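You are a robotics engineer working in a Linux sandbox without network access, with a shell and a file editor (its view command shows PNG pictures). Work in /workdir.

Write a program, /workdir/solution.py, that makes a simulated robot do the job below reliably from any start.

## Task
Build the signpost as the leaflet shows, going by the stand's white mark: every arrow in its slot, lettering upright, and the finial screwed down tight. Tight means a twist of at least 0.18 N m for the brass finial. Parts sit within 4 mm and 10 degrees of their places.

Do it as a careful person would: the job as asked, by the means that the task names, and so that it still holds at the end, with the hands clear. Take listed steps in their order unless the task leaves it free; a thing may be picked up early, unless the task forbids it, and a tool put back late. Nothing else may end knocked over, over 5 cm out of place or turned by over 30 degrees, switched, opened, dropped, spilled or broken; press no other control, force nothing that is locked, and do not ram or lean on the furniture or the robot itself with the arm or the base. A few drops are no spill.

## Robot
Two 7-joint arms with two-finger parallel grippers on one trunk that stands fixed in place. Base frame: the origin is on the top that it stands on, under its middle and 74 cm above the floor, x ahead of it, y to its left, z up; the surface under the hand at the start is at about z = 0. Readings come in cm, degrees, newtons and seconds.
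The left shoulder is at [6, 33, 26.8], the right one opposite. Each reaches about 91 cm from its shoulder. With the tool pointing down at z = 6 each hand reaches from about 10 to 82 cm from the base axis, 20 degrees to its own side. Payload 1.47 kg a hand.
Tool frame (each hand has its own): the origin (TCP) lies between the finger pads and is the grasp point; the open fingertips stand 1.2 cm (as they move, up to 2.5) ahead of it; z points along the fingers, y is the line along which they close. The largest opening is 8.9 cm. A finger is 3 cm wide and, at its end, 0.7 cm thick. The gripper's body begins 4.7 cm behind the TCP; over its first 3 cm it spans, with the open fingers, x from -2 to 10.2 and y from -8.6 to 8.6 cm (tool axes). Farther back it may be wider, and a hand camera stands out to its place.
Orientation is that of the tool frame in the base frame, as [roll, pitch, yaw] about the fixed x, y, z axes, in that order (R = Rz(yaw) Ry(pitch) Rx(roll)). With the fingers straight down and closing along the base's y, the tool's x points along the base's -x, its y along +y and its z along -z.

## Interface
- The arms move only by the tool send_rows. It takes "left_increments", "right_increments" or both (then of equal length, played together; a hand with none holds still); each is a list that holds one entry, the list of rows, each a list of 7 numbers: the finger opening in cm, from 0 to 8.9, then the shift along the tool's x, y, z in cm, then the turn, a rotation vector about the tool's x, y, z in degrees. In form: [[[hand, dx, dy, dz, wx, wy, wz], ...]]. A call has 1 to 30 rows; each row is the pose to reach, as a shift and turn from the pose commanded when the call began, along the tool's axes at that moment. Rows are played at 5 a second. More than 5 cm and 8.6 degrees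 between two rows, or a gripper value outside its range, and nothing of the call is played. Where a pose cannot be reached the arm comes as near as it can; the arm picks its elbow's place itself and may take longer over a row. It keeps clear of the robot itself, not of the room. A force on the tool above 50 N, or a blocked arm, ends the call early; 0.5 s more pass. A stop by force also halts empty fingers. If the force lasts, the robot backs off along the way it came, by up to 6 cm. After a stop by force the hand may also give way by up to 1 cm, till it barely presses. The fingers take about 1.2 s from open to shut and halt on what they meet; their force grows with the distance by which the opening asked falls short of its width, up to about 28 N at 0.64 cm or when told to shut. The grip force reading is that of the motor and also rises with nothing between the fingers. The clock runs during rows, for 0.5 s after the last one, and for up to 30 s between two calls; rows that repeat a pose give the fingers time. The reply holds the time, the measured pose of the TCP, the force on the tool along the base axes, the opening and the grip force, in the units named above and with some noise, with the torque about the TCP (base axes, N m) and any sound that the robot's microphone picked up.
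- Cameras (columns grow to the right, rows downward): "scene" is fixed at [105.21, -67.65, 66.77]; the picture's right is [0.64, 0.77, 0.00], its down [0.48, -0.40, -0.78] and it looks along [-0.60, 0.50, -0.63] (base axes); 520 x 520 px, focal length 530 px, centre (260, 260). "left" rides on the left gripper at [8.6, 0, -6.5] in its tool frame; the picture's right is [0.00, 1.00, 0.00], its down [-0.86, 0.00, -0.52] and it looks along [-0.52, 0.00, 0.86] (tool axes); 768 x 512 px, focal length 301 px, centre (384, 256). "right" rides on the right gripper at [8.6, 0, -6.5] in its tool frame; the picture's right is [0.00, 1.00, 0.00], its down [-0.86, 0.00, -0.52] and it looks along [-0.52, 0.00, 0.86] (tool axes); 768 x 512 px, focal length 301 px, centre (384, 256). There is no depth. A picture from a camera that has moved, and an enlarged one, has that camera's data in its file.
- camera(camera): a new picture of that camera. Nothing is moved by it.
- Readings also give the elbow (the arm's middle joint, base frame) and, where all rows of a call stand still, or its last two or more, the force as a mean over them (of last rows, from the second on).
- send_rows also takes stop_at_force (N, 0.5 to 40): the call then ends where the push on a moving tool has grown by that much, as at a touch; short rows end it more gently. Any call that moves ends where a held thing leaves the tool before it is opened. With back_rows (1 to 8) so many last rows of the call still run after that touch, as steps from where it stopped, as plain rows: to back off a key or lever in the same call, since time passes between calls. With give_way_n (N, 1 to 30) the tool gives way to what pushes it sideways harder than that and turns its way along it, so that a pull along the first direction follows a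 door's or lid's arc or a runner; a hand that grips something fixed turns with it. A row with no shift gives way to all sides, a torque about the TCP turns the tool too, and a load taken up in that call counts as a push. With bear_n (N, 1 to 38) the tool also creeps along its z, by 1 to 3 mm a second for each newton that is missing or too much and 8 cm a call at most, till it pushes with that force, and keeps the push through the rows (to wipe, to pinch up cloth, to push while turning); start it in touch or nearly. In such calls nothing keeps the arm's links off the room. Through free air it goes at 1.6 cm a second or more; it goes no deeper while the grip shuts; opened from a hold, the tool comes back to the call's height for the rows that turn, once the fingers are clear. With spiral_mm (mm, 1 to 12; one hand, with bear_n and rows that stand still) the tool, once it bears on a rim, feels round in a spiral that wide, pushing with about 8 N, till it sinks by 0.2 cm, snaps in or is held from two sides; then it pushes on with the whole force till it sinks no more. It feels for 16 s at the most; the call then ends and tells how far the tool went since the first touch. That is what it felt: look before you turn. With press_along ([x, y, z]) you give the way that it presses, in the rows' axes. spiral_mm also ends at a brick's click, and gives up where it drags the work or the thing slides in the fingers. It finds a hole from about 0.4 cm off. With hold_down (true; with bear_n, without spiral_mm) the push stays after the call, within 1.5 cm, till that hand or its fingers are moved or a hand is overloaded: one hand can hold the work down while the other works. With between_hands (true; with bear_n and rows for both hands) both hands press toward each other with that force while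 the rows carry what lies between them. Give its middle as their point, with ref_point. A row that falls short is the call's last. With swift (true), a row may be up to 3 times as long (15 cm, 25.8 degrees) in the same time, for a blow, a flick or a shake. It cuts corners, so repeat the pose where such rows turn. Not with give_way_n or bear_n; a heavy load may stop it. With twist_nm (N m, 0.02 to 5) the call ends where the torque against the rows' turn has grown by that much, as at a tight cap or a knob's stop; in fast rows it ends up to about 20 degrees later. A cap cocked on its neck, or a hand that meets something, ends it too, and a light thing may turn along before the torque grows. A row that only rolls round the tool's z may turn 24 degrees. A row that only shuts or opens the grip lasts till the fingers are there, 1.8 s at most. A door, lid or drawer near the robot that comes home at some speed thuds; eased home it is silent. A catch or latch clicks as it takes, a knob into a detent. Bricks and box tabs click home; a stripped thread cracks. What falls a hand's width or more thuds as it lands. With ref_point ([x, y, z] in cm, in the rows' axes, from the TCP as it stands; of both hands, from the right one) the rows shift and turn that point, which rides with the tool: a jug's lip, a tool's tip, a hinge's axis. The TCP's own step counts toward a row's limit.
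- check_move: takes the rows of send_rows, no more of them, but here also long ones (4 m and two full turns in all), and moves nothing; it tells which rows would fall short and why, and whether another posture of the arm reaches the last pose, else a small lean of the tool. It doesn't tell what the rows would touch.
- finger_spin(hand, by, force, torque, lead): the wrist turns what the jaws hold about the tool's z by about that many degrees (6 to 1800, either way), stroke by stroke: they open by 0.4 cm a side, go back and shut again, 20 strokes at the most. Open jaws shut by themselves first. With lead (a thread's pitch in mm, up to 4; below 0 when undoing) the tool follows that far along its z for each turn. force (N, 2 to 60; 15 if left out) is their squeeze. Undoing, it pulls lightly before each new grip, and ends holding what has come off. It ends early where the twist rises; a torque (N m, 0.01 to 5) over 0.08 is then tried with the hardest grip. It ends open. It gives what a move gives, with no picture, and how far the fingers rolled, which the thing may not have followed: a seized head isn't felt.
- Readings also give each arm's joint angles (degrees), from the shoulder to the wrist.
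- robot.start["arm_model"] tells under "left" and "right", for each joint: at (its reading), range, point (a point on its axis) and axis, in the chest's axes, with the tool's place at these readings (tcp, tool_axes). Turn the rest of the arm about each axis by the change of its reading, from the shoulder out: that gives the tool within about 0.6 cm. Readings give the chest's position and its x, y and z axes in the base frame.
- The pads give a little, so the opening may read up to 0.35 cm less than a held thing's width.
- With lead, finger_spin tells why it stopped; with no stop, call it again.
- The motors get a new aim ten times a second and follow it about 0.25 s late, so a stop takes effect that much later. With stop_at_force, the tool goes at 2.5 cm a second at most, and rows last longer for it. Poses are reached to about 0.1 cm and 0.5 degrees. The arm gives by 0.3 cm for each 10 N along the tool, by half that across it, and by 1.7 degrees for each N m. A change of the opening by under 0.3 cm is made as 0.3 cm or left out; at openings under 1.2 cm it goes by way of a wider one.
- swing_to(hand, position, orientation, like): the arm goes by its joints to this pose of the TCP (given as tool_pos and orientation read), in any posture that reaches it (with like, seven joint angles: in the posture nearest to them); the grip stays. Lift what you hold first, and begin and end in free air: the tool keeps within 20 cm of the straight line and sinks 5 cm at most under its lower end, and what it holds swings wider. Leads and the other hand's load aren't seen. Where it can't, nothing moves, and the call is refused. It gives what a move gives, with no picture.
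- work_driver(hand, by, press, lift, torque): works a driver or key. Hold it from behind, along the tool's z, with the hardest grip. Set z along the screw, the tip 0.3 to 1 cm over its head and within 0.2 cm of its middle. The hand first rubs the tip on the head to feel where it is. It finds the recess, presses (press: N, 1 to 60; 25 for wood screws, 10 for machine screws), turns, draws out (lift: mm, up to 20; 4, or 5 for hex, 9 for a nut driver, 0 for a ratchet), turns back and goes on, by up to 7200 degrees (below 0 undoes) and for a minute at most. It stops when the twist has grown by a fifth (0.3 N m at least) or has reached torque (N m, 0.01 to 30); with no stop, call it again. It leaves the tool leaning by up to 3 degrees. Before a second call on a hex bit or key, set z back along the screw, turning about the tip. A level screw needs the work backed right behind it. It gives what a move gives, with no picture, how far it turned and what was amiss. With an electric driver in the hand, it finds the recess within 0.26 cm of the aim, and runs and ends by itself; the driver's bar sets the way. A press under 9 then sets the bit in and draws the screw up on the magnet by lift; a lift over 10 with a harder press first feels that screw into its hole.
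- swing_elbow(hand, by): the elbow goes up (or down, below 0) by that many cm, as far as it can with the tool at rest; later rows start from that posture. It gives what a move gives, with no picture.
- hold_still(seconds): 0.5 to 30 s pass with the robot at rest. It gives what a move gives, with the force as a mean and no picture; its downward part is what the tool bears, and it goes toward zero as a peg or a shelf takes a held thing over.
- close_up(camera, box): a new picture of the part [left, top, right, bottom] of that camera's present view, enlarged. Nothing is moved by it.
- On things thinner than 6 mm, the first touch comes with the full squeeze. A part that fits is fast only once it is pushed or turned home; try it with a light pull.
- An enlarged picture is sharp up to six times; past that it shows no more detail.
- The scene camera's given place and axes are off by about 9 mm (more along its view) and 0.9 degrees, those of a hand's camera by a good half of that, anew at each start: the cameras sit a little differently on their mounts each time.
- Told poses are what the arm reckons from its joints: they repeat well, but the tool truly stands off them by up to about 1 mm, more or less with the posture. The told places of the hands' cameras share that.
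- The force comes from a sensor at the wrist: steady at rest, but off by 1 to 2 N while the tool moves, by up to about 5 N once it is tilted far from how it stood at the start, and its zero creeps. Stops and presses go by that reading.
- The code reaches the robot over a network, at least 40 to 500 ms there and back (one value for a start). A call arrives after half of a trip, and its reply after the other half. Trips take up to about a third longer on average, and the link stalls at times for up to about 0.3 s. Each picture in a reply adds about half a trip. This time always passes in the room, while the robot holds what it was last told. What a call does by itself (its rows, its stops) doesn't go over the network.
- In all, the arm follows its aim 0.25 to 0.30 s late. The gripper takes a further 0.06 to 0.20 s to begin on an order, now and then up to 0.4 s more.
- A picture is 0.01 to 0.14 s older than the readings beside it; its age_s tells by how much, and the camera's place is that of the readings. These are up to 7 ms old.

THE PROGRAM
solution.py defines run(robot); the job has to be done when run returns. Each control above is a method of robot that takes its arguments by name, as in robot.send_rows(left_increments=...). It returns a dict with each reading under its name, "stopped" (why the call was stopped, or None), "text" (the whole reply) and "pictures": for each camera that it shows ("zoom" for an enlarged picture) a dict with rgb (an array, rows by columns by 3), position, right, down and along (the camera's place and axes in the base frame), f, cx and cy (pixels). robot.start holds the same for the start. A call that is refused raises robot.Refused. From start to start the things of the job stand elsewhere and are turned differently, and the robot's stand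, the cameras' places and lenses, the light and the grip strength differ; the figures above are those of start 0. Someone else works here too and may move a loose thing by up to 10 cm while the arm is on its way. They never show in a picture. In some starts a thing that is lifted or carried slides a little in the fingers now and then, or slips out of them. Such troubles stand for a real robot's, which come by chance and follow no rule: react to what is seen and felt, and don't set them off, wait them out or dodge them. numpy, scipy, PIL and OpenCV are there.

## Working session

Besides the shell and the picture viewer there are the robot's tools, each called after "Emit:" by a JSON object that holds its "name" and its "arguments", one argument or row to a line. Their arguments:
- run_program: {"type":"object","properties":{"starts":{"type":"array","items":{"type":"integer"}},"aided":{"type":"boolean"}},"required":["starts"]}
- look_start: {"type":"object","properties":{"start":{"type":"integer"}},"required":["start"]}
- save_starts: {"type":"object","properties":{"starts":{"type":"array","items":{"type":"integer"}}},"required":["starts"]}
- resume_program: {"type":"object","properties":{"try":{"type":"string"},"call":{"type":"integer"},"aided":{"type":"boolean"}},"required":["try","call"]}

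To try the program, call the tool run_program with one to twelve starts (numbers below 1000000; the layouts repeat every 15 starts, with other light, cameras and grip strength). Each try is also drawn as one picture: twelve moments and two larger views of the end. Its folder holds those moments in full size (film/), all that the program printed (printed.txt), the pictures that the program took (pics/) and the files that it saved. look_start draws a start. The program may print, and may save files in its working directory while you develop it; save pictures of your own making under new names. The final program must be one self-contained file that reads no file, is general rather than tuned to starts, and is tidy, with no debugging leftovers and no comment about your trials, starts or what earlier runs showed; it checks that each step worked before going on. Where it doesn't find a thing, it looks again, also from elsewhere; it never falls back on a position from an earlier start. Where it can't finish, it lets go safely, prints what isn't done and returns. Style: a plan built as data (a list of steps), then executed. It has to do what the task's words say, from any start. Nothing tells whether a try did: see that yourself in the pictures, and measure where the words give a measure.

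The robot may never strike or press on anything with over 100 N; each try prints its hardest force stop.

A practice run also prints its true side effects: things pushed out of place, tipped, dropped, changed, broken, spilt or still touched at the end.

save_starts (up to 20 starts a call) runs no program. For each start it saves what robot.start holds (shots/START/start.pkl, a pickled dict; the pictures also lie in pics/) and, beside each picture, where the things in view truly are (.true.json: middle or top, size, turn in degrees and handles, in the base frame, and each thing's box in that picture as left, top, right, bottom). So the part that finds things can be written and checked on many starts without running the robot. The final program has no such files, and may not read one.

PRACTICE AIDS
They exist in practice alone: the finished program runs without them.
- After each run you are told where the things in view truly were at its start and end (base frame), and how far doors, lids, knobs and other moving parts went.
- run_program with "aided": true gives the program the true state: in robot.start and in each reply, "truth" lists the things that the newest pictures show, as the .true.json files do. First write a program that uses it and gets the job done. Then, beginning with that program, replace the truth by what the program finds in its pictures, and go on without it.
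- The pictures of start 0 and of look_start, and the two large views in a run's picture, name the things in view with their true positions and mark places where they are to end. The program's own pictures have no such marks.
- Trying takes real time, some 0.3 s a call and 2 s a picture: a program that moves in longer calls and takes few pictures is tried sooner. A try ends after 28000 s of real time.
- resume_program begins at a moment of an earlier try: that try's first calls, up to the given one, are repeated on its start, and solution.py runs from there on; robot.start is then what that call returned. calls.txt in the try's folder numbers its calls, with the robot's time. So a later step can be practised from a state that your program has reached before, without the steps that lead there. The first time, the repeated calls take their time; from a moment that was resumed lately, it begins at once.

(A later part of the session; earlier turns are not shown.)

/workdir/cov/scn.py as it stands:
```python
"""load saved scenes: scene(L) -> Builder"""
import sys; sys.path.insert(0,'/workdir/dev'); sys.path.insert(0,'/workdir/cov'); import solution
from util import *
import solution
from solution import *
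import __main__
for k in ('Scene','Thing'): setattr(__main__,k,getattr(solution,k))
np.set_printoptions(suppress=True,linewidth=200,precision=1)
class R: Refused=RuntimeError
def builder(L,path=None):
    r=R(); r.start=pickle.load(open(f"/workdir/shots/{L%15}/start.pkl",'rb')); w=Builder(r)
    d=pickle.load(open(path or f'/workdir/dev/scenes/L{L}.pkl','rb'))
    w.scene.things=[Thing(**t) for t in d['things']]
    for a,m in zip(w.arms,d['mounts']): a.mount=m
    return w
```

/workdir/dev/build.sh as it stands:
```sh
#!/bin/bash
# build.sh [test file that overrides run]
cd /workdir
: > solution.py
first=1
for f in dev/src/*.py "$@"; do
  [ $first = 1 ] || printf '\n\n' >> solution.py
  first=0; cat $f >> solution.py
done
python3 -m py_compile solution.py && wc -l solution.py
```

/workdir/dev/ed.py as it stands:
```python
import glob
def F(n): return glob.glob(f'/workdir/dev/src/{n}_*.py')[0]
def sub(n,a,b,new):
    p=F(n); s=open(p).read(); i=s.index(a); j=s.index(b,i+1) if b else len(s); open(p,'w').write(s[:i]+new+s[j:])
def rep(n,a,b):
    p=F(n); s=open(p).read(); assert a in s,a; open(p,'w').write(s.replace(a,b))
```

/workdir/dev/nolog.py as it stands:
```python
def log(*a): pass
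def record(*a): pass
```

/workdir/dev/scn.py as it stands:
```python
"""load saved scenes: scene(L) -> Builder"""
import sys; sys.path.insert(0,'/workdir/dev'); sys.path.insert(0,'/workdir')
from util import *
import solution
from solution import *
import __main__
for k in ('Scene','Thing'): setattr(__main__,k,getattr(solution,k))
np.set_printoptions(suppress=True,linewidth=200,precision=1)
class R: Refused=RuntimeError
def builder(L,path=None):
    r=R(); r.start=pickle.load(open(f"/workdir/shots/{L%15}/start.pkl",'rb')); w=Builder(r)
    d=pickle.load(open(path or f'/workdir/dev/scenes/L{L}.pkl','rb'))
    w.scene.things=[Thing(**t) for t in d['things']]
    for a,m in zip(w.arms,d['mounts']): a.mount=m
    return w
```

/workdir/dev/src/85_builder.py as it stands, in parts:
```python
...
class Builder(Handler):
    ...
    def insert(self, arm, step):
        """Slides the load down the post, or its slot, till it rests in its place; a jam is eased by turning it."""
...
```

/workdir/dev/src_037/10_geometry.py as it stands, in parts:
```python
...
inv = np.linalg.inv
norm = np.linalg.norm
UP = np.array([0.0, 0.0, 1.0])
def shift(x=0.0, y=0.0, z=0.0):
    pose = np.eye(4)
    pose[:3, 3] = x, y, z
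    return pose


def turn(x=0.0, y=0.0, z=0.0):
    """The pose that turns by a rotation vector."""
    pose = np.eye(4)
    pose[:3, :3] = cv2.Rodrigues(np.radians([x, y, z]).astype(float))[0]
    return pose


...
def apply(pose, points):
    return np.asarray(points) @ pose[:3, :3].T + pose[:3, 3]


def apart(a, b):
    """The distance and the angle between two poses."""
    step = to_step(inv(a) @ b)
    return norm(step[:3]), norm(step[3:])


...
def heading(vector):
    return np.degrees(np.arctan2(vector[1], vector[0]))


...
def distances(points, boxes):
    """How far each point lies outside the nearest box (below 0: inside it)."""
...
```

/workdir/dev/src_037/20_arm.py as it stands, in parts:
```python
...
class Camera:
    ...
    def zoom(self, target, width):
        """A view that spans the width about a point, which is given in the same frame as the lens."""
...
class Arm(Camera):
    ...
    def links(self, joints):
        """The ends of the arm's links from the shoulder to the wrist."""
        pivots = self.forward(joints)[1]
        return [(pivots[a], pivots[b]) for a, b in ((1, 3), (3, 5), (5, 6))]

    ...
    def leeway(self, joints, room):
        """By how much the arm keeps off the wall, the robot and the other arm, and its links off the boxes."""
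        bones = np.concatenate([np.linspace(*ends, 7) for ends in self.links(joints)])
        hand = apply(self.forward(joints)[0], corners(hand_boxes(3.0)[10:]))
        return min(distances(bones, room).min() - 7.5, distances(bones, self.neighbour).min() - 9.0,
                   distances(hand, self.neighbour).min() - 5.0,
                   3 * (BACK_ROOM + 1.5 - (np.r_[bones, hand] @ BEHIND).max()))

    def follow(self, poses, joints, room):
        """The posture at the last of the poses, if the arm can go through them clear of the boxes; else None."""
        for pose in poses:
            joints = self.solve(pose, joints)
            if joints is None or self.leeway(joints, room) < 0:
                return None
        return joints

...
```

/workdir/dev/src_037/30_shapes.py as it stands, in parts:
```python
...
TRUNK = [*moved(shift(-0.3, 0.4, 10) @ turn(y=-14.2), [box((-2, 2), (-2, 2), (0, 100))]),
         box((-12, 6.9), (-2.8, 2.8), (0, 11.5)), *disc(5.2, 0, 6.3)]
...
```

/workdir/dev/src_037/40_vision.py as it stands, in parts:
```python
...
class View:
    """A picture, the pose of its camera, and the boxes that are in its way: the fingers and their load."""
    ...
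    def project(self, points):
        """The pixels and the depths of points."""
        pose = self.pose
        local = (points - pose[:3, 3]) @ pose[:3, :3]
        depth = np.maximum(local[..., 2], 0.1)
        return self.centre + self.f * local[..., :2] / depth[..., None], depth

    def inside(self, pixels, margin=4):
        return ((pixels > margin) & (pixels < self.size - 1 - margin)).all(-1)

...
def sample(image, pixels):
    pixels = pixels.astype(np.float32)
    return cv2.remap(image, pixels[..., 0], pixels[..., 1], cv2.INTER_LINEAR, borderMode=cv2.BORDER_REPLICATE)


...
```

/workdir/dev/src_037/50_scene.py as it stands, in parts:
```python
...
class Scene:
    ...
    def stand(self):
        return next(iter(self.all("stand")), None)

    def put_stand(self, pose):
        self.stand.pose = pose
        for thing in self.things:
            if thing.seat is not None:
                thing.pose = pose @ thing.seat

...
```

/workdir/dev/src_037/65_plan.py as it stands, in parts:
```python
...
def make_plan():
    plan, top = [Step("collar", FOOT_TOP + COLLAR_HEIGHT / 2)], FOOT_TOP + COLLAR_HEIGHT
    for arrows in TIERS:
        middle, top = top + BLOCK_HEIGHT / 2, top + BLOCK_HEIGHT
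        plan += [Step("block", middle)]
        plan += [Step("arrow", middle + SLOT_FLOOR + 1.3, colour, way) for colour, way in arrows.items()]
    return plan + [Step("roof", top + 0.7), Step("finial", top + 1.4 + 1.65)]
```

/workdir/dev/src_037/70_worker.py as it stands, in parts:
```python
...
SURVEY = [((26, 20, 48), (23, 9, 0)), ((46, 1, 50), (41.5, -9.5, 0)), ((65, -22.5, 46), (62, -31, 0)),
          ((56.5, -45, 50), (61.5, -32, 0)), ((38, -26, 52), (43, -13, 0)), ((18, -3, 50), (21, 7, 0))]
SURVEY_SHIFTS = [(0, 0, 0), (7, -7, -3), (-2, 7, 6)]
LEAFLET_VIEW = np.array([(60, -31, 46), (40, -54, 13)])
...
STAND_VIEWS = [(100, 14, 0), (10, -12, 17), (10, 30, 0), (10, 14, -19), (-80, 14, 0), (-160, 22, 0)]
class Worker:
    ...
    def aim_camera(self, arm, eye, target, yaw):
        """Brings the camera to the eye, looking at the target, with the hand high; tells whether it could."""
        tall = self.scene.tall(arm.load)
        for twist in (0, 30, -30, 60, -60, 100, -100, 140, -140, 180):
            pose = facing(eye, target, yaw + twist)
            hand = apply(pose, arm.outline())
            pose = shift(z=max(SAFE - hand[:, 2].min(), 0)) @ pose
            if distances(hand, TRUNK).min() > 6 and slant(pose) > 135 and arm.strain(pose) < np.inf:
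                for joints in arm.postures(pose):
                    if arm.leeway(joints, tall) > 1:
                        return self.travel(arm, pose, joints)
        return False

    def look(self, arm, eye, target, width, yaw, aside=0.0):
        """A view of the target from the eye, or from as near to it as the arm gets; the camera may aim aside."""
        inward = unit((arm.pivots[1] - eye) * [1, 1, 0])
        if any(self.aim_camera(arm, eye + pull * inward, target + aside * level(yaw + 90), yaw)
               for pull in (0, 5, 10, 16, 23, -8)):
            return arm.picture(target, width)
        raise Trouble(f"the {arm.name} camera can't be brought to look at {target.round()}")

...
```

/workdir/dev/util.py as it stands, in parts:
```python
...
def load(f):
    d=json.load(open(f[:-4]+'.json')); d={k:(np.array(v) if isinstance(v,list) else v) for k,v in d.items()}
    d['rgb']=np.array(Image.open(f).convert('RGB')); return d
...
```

```bash
cd /workdir/dev && cat > p5.py <<'EOF'
from ed import *
rep('20','''    def follow(self, poses, joints, room):
''','''    def is_cramped(self, joints):
        """Whether the wrist is right over the shoulder, or a link close by the trunk."""
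        (shoulder, elbow), (_, wrist), _ = self.links(joints)
        bones = np.r_[np.linspace(shoulder, elbow, 7), np.linspace(elbow, wrist, 7)]
        return norm((wrist - shoulder)[:2]) < 8 or distances(bones, TRUNK).min() < 10

    def follow(self, poses, joints, room):
''')
rep('70','if arm.leeway(joints, tall) > 1:','if arm.leeway(joints, tall) > 1 and not arm.is_cramped(joints):')
EOF
python3 p5.py && cd .. && dev/build.sh dev/nolog.py && cd dev && cat > e_look.py <<'EOF'
from scn import *
rng=np.random.default_rng(int(sys.argv[1])); bad=0; n=0; dev=[]
for L in range(15):
  for rep in range(2):
    w=builder(L); got={}
    if rep: w.scene.put_stand(shift(*rng.uniform(-5,5,2))@w.scene.stand.pose)
    def travel(arm,pose,joints): got['p']=pose; return True
    w.travel=travel
    for a in w.arms: a.picture=lambda *k:None
    mid=w.scene.stand.at+10*UP
    for a in w.arms:
        jobs=[(mid+38*(turn(z=y)@turn(y=t))[:3,2],mid,36,y,s) for y,t,s in np.add(STAND_VIEWS,[heading(mid-a.pivots[1]),0,0])]
        if a is w.right and not rep: jobs+=[(e+o,t+o*[1,1,0],78,45) for o in np.array(SURVEY_SHIFTS) for e,t in SURVEY]+[(*LEAFLET_VIEW,72,45)]
        for k,j in enumerate(jobs):
            res=[]
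            for strict in (1,0):
                if not strict: a.is_cramped=lambda j:False
                try: w.look(a,*j); res.append(got['p'])
                except Trouble: res.append(None)
                a.__dict__.pop('is_cramped',None)
            n+=1
            if res[0] is None: print('FAIL',L,rep,a.name,k,res[1] is None)
            elif apart(*res)[0]>.1: dev.append((L,rep,a.name,k,np.round(apart(*res)).tolist()))
print(n,dev)
EOF
time python3 e_look.py 0
```

```text
2468 solution.py
645 []
real	0m5.127s
user	0m5.199s
sys	0m0.092s
```

```bash
cd /workdir && python3 dev/final.py && cp solution.py dev/final_v4.py; grep -n -E "log\(|record\(|\.cost\b|open\(" solution.py
```

```text
2437 lines
1102:    return np.log(np.median(np.concatenate([[[128] * 3], *colours]), axis=0) + 8)
```

Emit:
{"name": "run_program", "arguments": {
  "starts": [217,218,219,220,222,224]
}}

```text
start 217: the program ran to its end; ended at 1903 s after 781 calls; force stops 0; side effects: none; picture: runs/039_start217/film.png
truly, at the start (base frame, cm): signpost stand middle [42.9, -13.8, 11.6], turned -87.0 degrees; post collar middle [62.4, -21.0, 3.7], turned 134.0 degrees; slotted block middle [55.9, -27.2, 3.4], turned 138.0 degrees; slotted block middle [38.7, 7.9, 3.4], turned 49.0 degrees; slotted block middle [49.4, -33.4, 3.4], turned 131.0 degrees; slotted block middle [27.5, -1.2, 3.4], turned 48.0 degrees; arrow sign middle [20.4, 15.1, 3.0], turned -58.0 degrees; arrow sign middle [68.0, -32.2, 3.0], turned 134.0 degrees; arrow sign middle [11.8, 6.4, 3.0], turned 46.0 degrees; arrow sign middle [60.5, -39.4, 3.0], turned 134.0 degrees; arrow sign middle [29.2, 16.3, 3.0], turned 157.0 degrees; arrow sign middle [71.8, -28.6, 3.0], turned 134.0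 degrees; arrow sign middle [54.2, -48.8, 0.6], turned -50.0 degrees; arrow sign middle [20.1, 8.3, 3.0], turned 135.0 degrees; arrow sign middle [64.2, -35.8, 3.0], turned 134.0 degrees; post roof middle [16.3, -14.9, 0.7], turned -10.0 degrees
truly, at the end (base frame, cm): signpost stand middle [42.9, -13.8, 11.6], turned -88.0 degrees; post collar middle [42.9, -13.8, 5.4], turned 2.0 degrees; slotted block middle [42.9, -13.7, 9.1], turned 92.0 degrees; slotted block middle [42.9, -13.8, 19.3], turned 91.0 degrees; slotted block middle [42.9, -13.8, 15.9], turned -88.0 degrees; slotted block middle [42.9, -13.8, 12.5], turned 3.0 degrees; arrow sign middle [43.1, -20.1, 9.2], turned -88.0 degrees; arrow sign middle [42.6, -7.4, 9.2], turned 92.0 degrees; arrow sign middle [36.6, -14.0, 9.2], turned -178.0 degrees; arrow sign middle [49.3, -13.5, 12.6], turned 3.0 degrees; arrow sign middle [42.7, -7.4, 12.6], turned 93.0 degrees; arrow sign middle [43.1, -20.1, 16.0], turned -88.0 degrees; arrow sign middle [36.6, -13.9, 16.0], turned -178.0 degrees; arrow sign middle [42.8, -7.4, 19.4], turned 91.0 degrees; arrow sign middle [43.1, -20.1, 19.4], turned -89.0 degrees; post roof middle [43.0, -13.8, 21.7], turned 23.0 degrees
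finial at 24.0 cm: the right arm was stopped: stopped (right hand): the held thing left the tool; the commanded pose is now the measured one
the finial bears a twist of 0.21 N m

start 218: the program ran to its end; ended at 1543 s after 680 calls; force stops 0; side effects: none; picture: runs/039_start218/film.png
truly, at the start (base frame, cm): signpost stand middle [43.2, -12.5, 11.6], turned 177.0 degrees; post collar middle [62.2, -21.2, 3.7], turned 135.0 degrees; slotted block middle [55.9, -27.6, 3.4], turned 139.0 degrees; slotted block middle [36.0, 9.6, 3.4], turned -83.0 degrees; slotted block middle [49.5, -33.9, 3.4], turned 132.0 degrees; slotted block middle [26.0, 0.6, 3.4], turned -15.0 degrees; arrow sign middle [23.8, 12.0, 3.0], turned 135.0 degrees; arrow sign middle [68.1, -32.3, 3.0], turned 135.0 degrees; arrow sign middle [16.4, 4.6, 3.0], turned 135.0 degrees; arrow sign middle [60.7, -39.6, 3.0], turned 135.0 degrees; arrow sign middle [27.5, 15.7, 3.0], turned 135.0 degrees; arrow sign middle [71.8, -28.6, 3.0], turned 135.0 degrees; arrow sign middle [58.3, -44.8, 3.0], turned 111.0 degrees; arrow sign middle [20.1, 8.3, 3.0], turned 135.0 degrees; arrow sign middle [64.4, -35.9, 3.0], turned 135.0 degrees; post roof middle [19.1, -11.1, 2.0], turned -151.0 degrees
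truly, at the end (base frame, cm): signpost stand middle [43.2, -12.5, 11.6], turned 177.0 degrees; post collar middle [43.2, -12.5, 5.4], turned -4.0 degrees; slotted block middle [43.2, -12.5, 9.1], turned 86.0 degrees; slotted block middle [43.2, -12.6, 19.3], turned 177.0 degrees; slotted block middle [43.2, -12.5, 15.9], turned -93.0 degrees; slotted block middle [43.2, -12.5, 12.5], turned 87.0 degrees; arrow sign middle [36.9, -12.1, 9.2], turned 176.0 degrees; arrow sign middle [49.5, -13.0, 9.2], turned -4.0 degrees; arrow sign middle [43.6, -6.2, 9.2], turned 86.0 degrees; arrow sign middle [42.8, -18.9, 12.6], turned -93.0 degrees; arrow sign middle [49.5, -12.9, 12.6], turned -3.0 degrees; arrow sign middle [36.9, -12.2, 16.0], turned 177.0 degrees; arrow sign middle [43.5, -6.2, 16.0], turned 87.0 degrees; arrow sign middle [49.5, -13.0, 19.4], turned -3.0 degrees; arrow sign middle [36.9, -12.2, 19.4], turned 177.0 degrees; post roof middle [43.2, -12.5, 21.7], turned 116.0 degrees
roof at 21.7 cm: the stand is not where it was
finial at 24.0 cm: the right arm can't get to [15.  0.  5.]
the finial bears a twist of 0.29 N m

start 219: the program ran to its end; ended at 1624 s after 738 calls; force stops 0; side effects: none; picture: runs/039_start219/film.png
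truly, at the start (base frame, cm): signpost stand middle [44.2, -10.0, 11.6], turned -139.0 degrees; post collar middle [63.5, -25.1, 3.7], turned -96.0 degrees; slotted block middle [55.9, -27.6, 3.4], turned 139.0 degrees; slotted block middle [37.0, 7.4, 3.4], turned 37.0 degrees; slotted block middle [51.2, -34.3, 3.4], turned 130.0 degrees; slotted block middle [29.3, 2.9, 3.4], turned 117.0 degrees; arrow sign middle [19.9, 15.8, 3.0], turned 120.0 degrees; arrow sign middle [68.1, -32.3, 3.0], turned 135.0 degrees; arrow sign middle [16.4, 4.6, 3.0], turned 135.0 degrees; arrow sign middle [60.7, -39.6, 3.0], turned 135.0 degrees; arrow sign middle [24.8, 19.2, 3.0], turned -55.0 degrees; arrow sign middle [75.4, -35.7, 2.5], turned -35.0 degrees; arrow sign middle [57.1, -43.3, 3.0], turned 135.0 degrees; arrow sign middle [20.1, 8.3, 3.0], turned 135.0 degrees; arrow sign middle [64.4, -35.9, 3.0], turned 135.0 degrees; post roof middle [22.5, -8.2, 2.4], turned -12.0 degrees
truly, at the end (base frame, cm): signpost stand middle [44.2, -10.0, 11.6], turned -139.0 degrees; post collar middle [44.2, -10.0, 5.4], turned 131.0 degrees; slotted block middle [44.2, -10.0, 15.9], turned -139.0 degrees; slotted block middle [44.2, -10.0, 9.1], turned -49.0 degrees; slotted block middle [44.2, -10.0, 19.3], turned 131.0 degrees; slotted block middle [44.2, -10.0, 12.5], turned 131.0 degrees; arrow sign middle [39.4, -14.2, 9.2], turned -139.0 degrees; arrow sign middle [49.0, -5.8, 9.2], turned 41.0 degrees; arrow sign middle [40.0, -5.2, 9.2], turned 131.0 degrees; arrow sign middle [48.3, -14.8, 12.6], turned -49.0 degrees; arrow sign middle [48.9, -5.8, 12.6], turned 41.0 degrees; arrow sign middle [39.4, -14.2, 16.0], turned -139.0 degrees; arrow sign middle [40.0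, -5.2, 16.0], turned 131.0 degrees; arrow sign middle [48.9, -5.8, 19.4], turned 41.0 degrees; arrow sign middle [39.4, -14.1, 19.4], turned -139.0 degrees; post roof middle [44.1, -10.0, 21.7], turned 57.0 degrees
block at 19.3 cm: the right arm was stopped: stopped in row 5 (right hand): the held thing left the tool; the commanded pose is now the measured one
roof at 21.7 cm: the right arm was stopped: stopped in row 5 (right hand): the held thing left the tool; the commanded pose is now the measured one
the finial bears a twist of 0.34 N m

start 220: the program ran to its end; ended at 2396 s after 948 calls; force stops 0; side effects: none; picture: runs/039_start220/film.png
truly, at the start (base frame, cm): signpost stand middle [43.2, -11.3, 11.6], turned 91.0 degrees; post collar middle [62.2, -21.2, 3.7], turned 135.0 degrees; slotted block middle [55.9, -27.6, 3.4], turned 139.0 degrees; slotted block middle [38.6, 7.2, 3.4], turned 126.0 degrees; slotted block middle [49.5, -33.9, 3.4], turned 132.0 degrees; slotted block middle [30.3, -0.1, 3.4], turned 135.0 degrees; arrow sign middle [24.3, 11.4, 3.0], turned 135.0 degrees; arrow sign middle [68.1, -32.3, 3.0], turned 135.0 degrees; arrow sign middle [13.5, 8.4, 3.0], turned -38.0 degrees; arrow sign middle [60.7, -39.6, 3.0], turned 135.0 degrees; arrow sign middle [78.2, -28.7, 2.6], turned -89.0 degrees; arrow sign middle [57.1, -43.3, 3.0], turned 135.0 degrees; arrow sign middle [20.1, 8.1, 3.0], turned -31.0 degrees; arrow sign middle [64.4, -35.9, 3.0], turned 135.0 degrees; post roof middle [18.0, -11.9, 1.6], turned -79.0 degrees; brass finial middle [13.3, 0.0, 3.4], turned 135.0 degrees
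truly, at the end (base frame, cm): signpost stand middle [43.2, -11.3, 11.6], turned 90.0 degrees; post collar middle [43.2, -11.2, 5.4], turned 90.0 degrees; slotted block middle [43.2, -11.2, 12.5], turned 89.0 degrees; slotted block middle [43.2, -11.2, 9.1], turned 90.0 degrees; slotted block middle [43.2, -11.3, 19.3], turned -180.0 degrees; slotted block middle [43.2, -11.3, 15.9], turned 90.0 degrees; arrow sign middle [43.2, -4.9, 9.2], turned 90.0 degrees; arrow sign middle [43.1, -17.6, 9.2], turned -90.0 degrees; arrow sign middle [49.5, -11.2, 9.2], turned 0.0 degrees; arrow sign middle [36.9, -11.1, 12.6], turned 179.0 degrees; arrow sign middle [43.1, -17.6, 12.6], turned -91.0 degrees; arrow sign middle [43.3, -4.9, 16.0], turned 90.0 degrees; arrow sign middle [49.5, -11.3, 16.0], turned 0.0 degrees; arrow sign middle [43.2, -17.6, 19.4], turned -90.0 degrees; arrow sign middle [43.2, -4.9, 19.4], turned 90.0 degrees; post roof middle [43.2, -11.3, 21.7], turned -40.0 degrees
block at 9.1 cm: the right arm was stopped: stopped in row 1 (right hand): the force on the tool changed by as much as was asked; the commanded pose now lies on the row's line, as far along as the tool got
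red arrow at 9.3 cm: the purple arrow is not where it was
purple arrow at 16.1 cm: the right arm can't get to [ 23. -23.   3.]
purple arrow at 16.1 cm: the purple arrow can't be put in its place as it is held
the finial bears a twist of 0.19 N m

start 222: the program ran to its end; ended at 1528 s after 664 calls; force stops 0; side effects: none; picture: runs/039_start222/film.png
truly, at the start (base frame, cm): signpost stand middle [44.7, -11.4, 11.6], turned 105.0 degrees; post collar middle [61.2, -23.5, 3.7], turned 123.0 degrees; slotted block middle [56.0, -27.4, 3.4], turned 137.0 degrees; slotted block middle [38.0, 6.0, 3.4], turned -169.0 degrees; slotted block middle [49.4, -33.5, 3.4], turned 130.0 degrees; slotted block middle [28.3, 0.0, 3.4], turned 141.0 degrees; arrow sign middle [22.1, 13.4, 3.0], turned 136.0 degrees; arrow sign middle [68.0, -32.7, 3.0], turned 133.0 degrees; arrow sign middle [16.4, 4.6, 3.0], turned 135.0 degrees; arrow sign middle [59.6, -37.1, 3.0], turned 131.0 degrees; arrow sign middle [27.5, 15.7, 3.0], turned 135.0 degrees; arrow sign middle [73.4, -26.9, 3.0], turned -178.0 degrees; arrow sign middle [54.8, -42.2, 3.0], turned -23.0 degrees; arrow sign middle [20.1, 8.3, 3.0], turned 135.0 degrees; arrow sign middle [64.2, -36.2, 3.0], turned 133.0 degrees; post roof middle [21.9, -6.4, 2.4], turned 135.0 degrees
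truly, at the end (base frame, cm): signpost stand middle [44.6, -11.4, 11.6], turned 105.0 degrees; post collar middle [44.7, -11.4, 5.4], turned 106.0 degrees; slotted block middle [44.6, -11.4, 12.5], turned 15.0 degrees; slotted block middle [44.7, -11.4, 9.1], turned -164.0 degrees; slotted block middle [44.6, -11.4, 19.3], turned 105.0 degrees; slotted block middle [44.6, -11.4, 15.9], turned -74.0 degrees; arrow sign middle [42.9, -5.3, 9.2], turned 106.0 degrees; arrow sign middle [46.3, -17.5, 9.2], turned -74.0 degrees; arrow sign middle [50.7, -9.6, 9.2], turned 16.0 degrees; arrow sign middle [38.5, -13.1, 12.6], turned -165.0 degrees; arrow sign middle [46.3, -17.5, 12.6], turned -75.0 degrees; arrow sign middle [42.9, -5.3, 16.0], turned 106.0 degrees; arrow sign middle [50.7, -9.6, 16.0], turned 16.0 degrees; arrow sign middle [46.2, -17.5, 19.4], turned -75.0 degrees; arrow sign middle [43.0, -5.3, 19.4], turned 105.0 degrees; post roof middle [44.7, -11.3, 21.7], turned 90.0 degrees
the finial bears a twist of 0.30 N m

start 224: the program ran to its end; ended at 2133 s after 924 calls; force stops 0; side effects: none; picture: runs/039_start224/film.png
truly, at the start (base frame, cm): signpost stand middle [47.4, -11.3, 11.6], turned -60.0 degrees; post collar middle [62.2, -21.2, 3.7], turned 135.0 degrees; slotted block middle [55.9, -26.6, 3.4], turned -55.0 degrees; slotted block middle [36.8, 5.8, 3.4], turned -35.0 degrees; slotted block middle [49.5, -33.9, 3.4], turned 132.0 degrees; slotted block middle [28.3, 0.0, 3.4], turned 141.0 degrees; arrow sign middle [23.8, 12.0, 3.0], turned 135.0 degrees; arrow sign middle [70.1, -33.3, 3.0], turned -32.0 degrees; arrow sign middle [16.4, 4.6, 3.0], turned 135.0 degrees; arrow sign middle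 [60.7, -39.6, 3.0], turned 135.0 degrees; arrow sign middle [25.2, 18.9, 3.0], turned -12.0 degrees; arrow sign middle [78.4, -29.5, 2.7], turned -156.0 degrees; arrow sign middle [57.1, -43.3, 3.0], turned 135.0 degrees; arrow sign middle [20.1, 8.3, 3.0], turned 135.0 degrees; arrow sign middle [64.4, -35.9, 3.0], turned 135.0 degrees; post roof middle [21.4, -9.0, 2.4], turned 138.0 degrees
truly, at the end (base frame, cm): signpost stand middle [47.4, -11.3, 11.6], turned -60.0 degrees; post collar middle [47.4, -11.3, 5.4], turned -60.0 degrees; slotted block middle [47.4, -11.3, 9.1], turned 30.0 degrees; slotted block middle [47.5, -11.3, 12.5], turned -60.0 degrees; slotted block middle [47.4, -11.2, 19.3], turned -150.0 degrees; slotted block middle [47.4, -11.3, 15.9], turned -60.0 degrees; arrow sign middle [50.7, -16.7, 9.2], turned -60.0 degrees; arrow sign middle [44.2, -5.8, 9.2], turned 120.0 degrees; arrow sign middle [42.0, -14.5, 9.2], turned -150.0 degrees; arrow sign middle [52.9, -8.1, 12.6], turned 30.0 degrees; arrow sign middle [44.3, -5.8, 12.6], turned 120.0 degrees; arrow sign middle [50.6, -16.7, 16.0], turned -60.0 degrees; arrow sign middle [42.0, -14.5, 16.0], turned -150.0 degrees; arrow sign middle [44.2, -5.8, 19.4], turned 120.0 degrees; arrow sign middle [50.7, -16.7, 19.4], turned -60.0 degrees; post roof middle [47.4, -11.2, 21.7], turned -133.0 degrees
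finial at 24.0 cm: the right arm was stopped: stopped in row 15 (right hand): the held thing left the tool; the commanded pose is now the measured one
finial at 24.0 cm: the finial doesn't take the thread
finial at 24.0 cm: the right arm was stopped: stopped in row 5 (right hand): the held thing left the tool; the commanded pose is now the measured one
the finial bears a twist of 0.35 N m
```

```bash
cd /workdir; cd dev && cat faces.py && python3 faces.py 039_start217:42.9,-13.8,-88 039_start218:43.2,-12.5,177 039_start219:44.2,-10.0,-139 039_start220:43.2,-11.3,90 039_start222:44.6,-11.4,105 039_start224:47.4,-11.3,-60
```

```text
"""faces.py run:x,y,yaw ...  -> dev/a.png : each mounted arrow's face, rectified (world up = picture up)"""
import sys,glob,json,importlib.util
import numpy as np,cv2
from PIL import Image
sp=importlib.util.spec_from_file_location('S','/workdir/dev/final_v1.py'); S=importlib.util.module_from_spec(sp); sys.modules['S']=S; sp.loader.exec_module(S)
class C: mount=None
rows=[]
for arg in sys.argv[1:]:
    run,p=arg.split(':'); x,y,yaw=map(float,p.split(',')); stand=S.shift(x,y,0)@S.turn(z=yaw-90)
    files=sorted(glob.glob(f'/workdir/runs/{run}/pics/*.json'),key=lambda f:int(f.split('/')[-1].split('_')[0])); metas=[json.load(open(f)) for f in files]
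    plan=S.make_plan(); row=[]
    for k,step in enumerate(plan):
        if step.kind!='arrow': continue
        pose=stand@step.seat; others=[b for s in plan[:k] for b in S.moved(stand@s.seat,S.SHAPES[s.kind].bulk)]; cands=[]
        for n,(f,m) in enumerate(zip(files,metas)):
            if n<len(files)*k/30: continue
            m=dict(m,rgb=np.zeros((512,768,3),np.uint8) if 'zoom' not in f else np.zeros((*Image.open(f[:-4]+'png').size[::-1],3),np.uint8)); v=S.View(m,C)
            sight=S.apply(S.inv(pose),v.pose[:3,3]); side=np.sign(sight[1]); res=v.f*abs(sight[1])/(sight@sight)
            pts=S.apply(pose,[(a,.6*side,b) for a in(-3.5,0,3.3) for b in(-1,1)])
            if res>3 and v.sees(pts,others).mean()>.6: cands.append((n,res,f))
        best=(0,np.zeros((64,200,3),np.uint8),'')
        for n,res,f in sorted(cands,reverse=True):
            v=S.View(dict(metas[n],rgb=np.array(Image.open(f[:-4]+'png').convert('RGB'))),C)
            fit=S.align(S.SHAPES['arrow'],pose,[v],2.0,others,slack=(.5,.5,.5,.5,.5,1.5))
            if fit.score<.4: continue
            side=np.sign(S.apply(S.inv(fit.pose),v.pose[:3,3])[1]); al,up=np.meshgrid(-.1-side*np.linspace(-3.4,3.4,136),np.linspace(1,-1,40))
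            pic=S.sample(v.rgb,v.project(S.apply(fit.pose,np.stack([al,0*up+.6*side,up],-1)))[0]).astype(float)
            col=np.log(np.median(pic.reshape(-1,3),0)+8)+[0,.18,.6]*np.array(-1)+0; ref=np.array(S.ARROWS[step.colour][1])
            r,g,b=np.median(pic.reshape(-1,3),0)+1
            good=dict(blue=b>1.2*r,purple=b>1.2*g,pink=r>1.1*g and b>.8*g and b>.55*r,black=max(r,g,b)<1.35*min(r,g,b)).get(step.colour,True)
            if abs(fit.pose[2,3]-pose[2,3])>1.2 or not good: continue
            ink=S.ink(pic); c=max(np.sum(i*S.printed(w)) for w,_ in S.ARROWS.values() for i in(ink,ink[::-1,::-1]))
            if c>best[0]:
                side=np.sign(S.apply(S.inv(fit.pose),v.pose[:3,3])[1]); al,up=np.meshgrid(-side*np.linspace(-5,5,200),np.linspace(1.6,-1.6,64))
                best=(c,S.sample(v.rgb,v.project(S.apply(fit.pose,np.stack([al,0*up+.6*side,up],-1)))[0]),f.split('/')[-1][:3])
                if c>.62: break
        im=np.uint8(255*(best[1]/255.)**.7); im=cv2.resize(im,(150,48),interpolation=cv2.INTER_AREA); im=np.pad(im,((14,2),(1,1),(0,0)))
        cv2.putText(im,f'{run[-3:]} {step.colour} {best[2]}',(2,11),0,.38,(255,255,0),1); row.append(im)
    rows.append(np.hstack(row))
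Image.fromarray(np.vstack(rows)).save('/workdir/dev/a.png'); print('ok')
ok
```

View /workdir/dev/a.png

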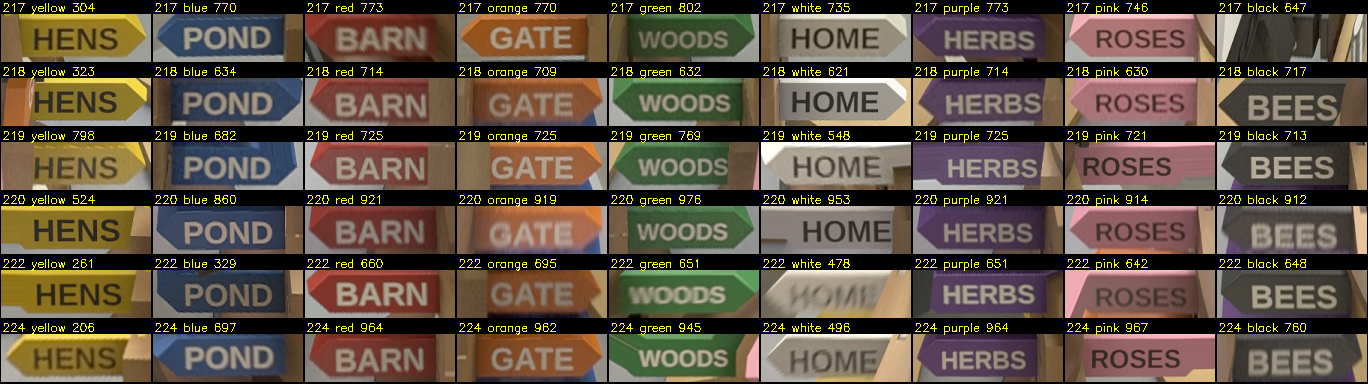

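```bash
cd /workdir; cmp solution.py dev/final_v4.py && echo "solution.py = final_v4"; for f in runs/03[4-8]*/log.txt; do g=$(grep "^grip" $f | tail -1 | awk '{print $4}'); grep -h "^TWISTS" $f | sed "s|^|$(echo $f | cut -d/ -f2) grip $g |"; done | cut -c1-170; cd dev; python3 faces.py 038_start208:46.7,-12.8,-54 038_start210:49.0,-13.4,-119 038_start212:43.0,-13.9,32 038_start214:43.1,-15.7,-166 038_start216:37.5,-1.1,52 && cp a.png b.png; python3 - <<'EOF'
import glob
from PIL import Image
ims=[Image.open(sorted(glob.glob(f'/workdir/runs/039_start{s}/film/*.png'))[-1]).convert('RGB') for s in (217,218,219,220,222,224)]
print(ims[0].size, Image.open('/workdir/runs/039_start217/film.png').size)
EOF
```

```text
solution.py = final_v4
034_start112 grip 22.8 TWISTS [0.26 0.27 0.26 0.25 0.22 0.2  0.21 0.17 0.24 0.23 0.26 0.24 0.26 0.26]
034_start114 grip 28.1 TWISTS [0.32 0.27]
034_start118 grip 28.4 TWISTS [0.31 0.33]
034_start122 grip 28.2 TWISTS [0.27 0.28]
034_start140 grip 28.3 TWISTS [0.28 0.29]
035_start116 grip 20.1 TWISTS [0.23 0.21 0.2  0.17 0.18 0.21 0.22 0.2  0.2  0.19 0.22 0.21 0.23 0.21]
035_start128 grip 28.5 TWISTS [0.27 0.25 0.24 0.29 0.27]
035_start142 grip 28.6 TWISTS [0.37 0.39]
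035_start144 grip 27.7 TWISTS [0.31 0.35]
035_start154 grip 28.0 TWISTS [0.23 0.3  0.35]
036_start160 grip 27.5 TWISTS [0.21 0.34]
038_start206 grip 25.7 TWISTS [0.32 0.32]
038_start208 grip 28.7 TWISTS [0.27 0.25 0.26 0.28]
038_start210 grip 25.0 TWISTS [0.34 0.32]
038_start212 grip 27.9 TWISTS [0.3  0.27]
038_start214 grip 27.7 TWISTS [0.31 0.34]
038_start216 grip 28.1 TWISTS [0.28 0.26]
ok
(640, 400) (1280, 1000)
```

View /workdir/dev/b.png

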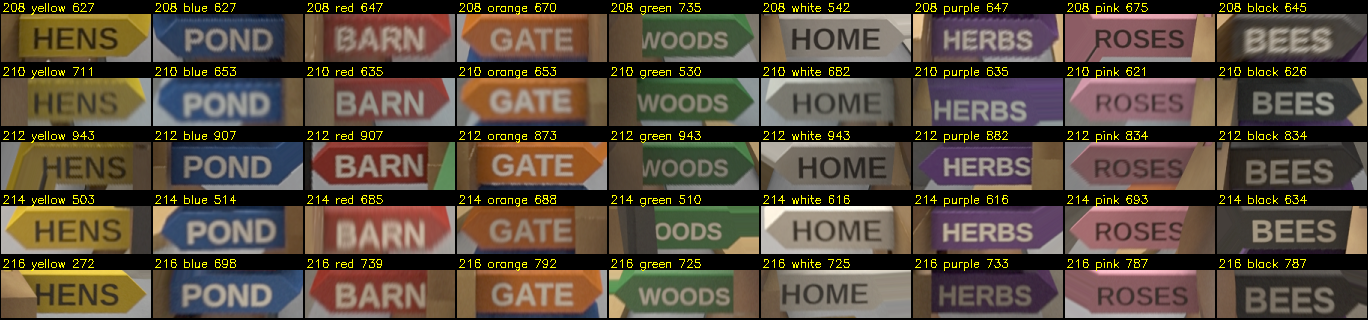

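View /workdir/runs/039_start217/film.png

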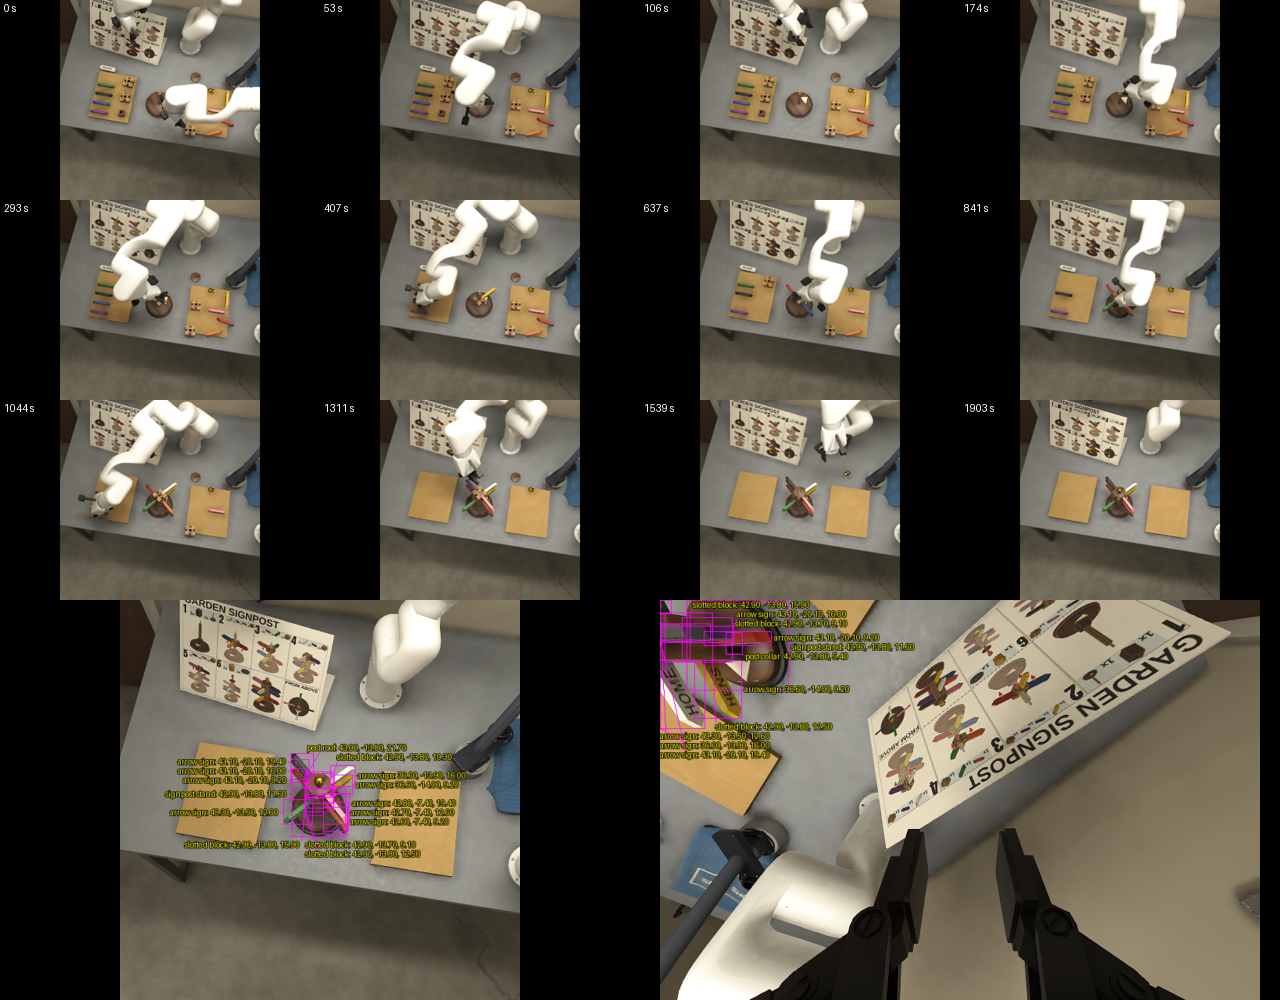

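```bash
cd /workdir/dev && sed 's|if n<len(files)\*k/30: continue|if n<len(files)*k/30 or (step.colour=="black" and int(f.split("/")[-1][:3])<660): continue|' faces.py > faces2.py && python3 faces2.py 039_start217:42.9,-13.8,-88 && cat > ends.py <<'EOF'
import sys,glob
from PIL import Image,ImageDraw
runs=sys.argv[1:]; W=Image.new('RGB',(1368,70+228*((len(runs)+5)//6))); W.paste(Image.open('a.png').crop((0,0,1368,64)),(0,0))
for k,r in enumerate(runs):
    f=sorted(glob.glob(f'/workdir/runs/{r}/pics/*zoom.png'),key=lambda f:int(f.split('/')[-1].split('_')[0]))[-1]
    im=Image.open(sorted(glob.glob(f'/workdir/runs/{r}/film/*.png'))[-1]).convert('RGB').crop((250,110,390,250)).resize((226,226),Image.LANCZOS)
    ImageDraw.Draw(im).text((2,2),r,fill=(255,255,0)); W.paste(im,(228*(k%6),70+228*(k//6)))
W.save('b.png')
EOF
python3 ends.py 039_start217 039_start218 039_start219 039_start220 039_start222 039_start224 038_start208 038_start210 038_start212 038_start214 038_start216
```

```text
ok
```

View /workdir/dev/b.png

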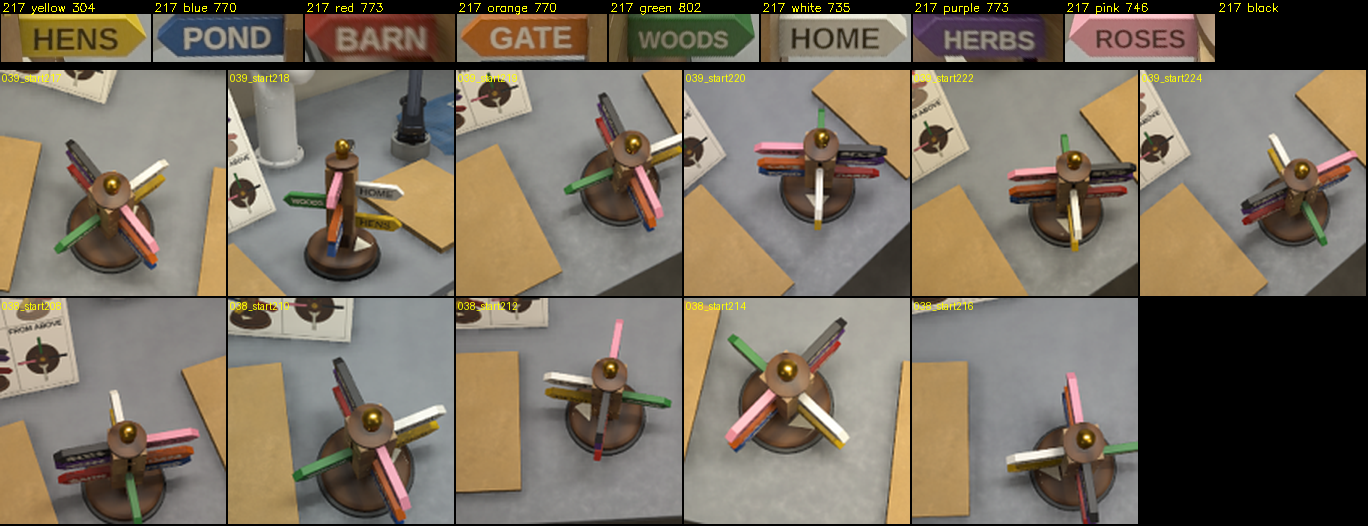

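```bash
cd /workdir/dev && python3 - <<'EOF'
import sys,glob,json,importlib.util
import numpy as np,cv2
from PIL import Image
sys.path.insert(0,'/workdir'); import solution as S
class C: mount=None
pose=S.shift(42.9,-13.8,0)@S.turn(z=-178)@[s for s in S.make_plan() if s.colour=='black'][0].seat
out=[]
for f in glob.glob('/workdir/runs/039_start217/pics/*zoom.json'):
    n=int(f.split('/')[-1].split('_')[0])
    if n<600: continue
    v=S.View(dict(json.load(open(f)),rgb=np.array(Image.open(f[:-4]+'png').convert('RGB'))),C)
    s=S.apply(S.inv(pose),v.pose[:3,3]); side=np.sign(s[1]); res=v.f*abs(s[1])/(s@s)
    al,up=np.meshgrid(-side*np.linspace(-7,7,280),np.linspace(4,-6,200)); px=v.project(S.apply(pose,np.stack([al,0*up+.6*side,up],-1)))[0]
    if v.inside(px[60:100,60:220]).mean()>.7 and res>2:
        im=np.uint8(255*(S.sample(v.rgb,px)/255.)**.6); cv2.putText(im,str(n),(2,14),0,.5,(255,255,0),1); out.append((res,im))
out=[im for _,im in sorted(out,key=lambda o:-o[0])[:8]]; print(len(out))
out+=[0*out[0]]*(8-len(out)); Image.fromarray(np.vstack([np.hstack(out[:4]),np.hstack(out[4:])])).save('a.png')
EOF
```

```text
8
```

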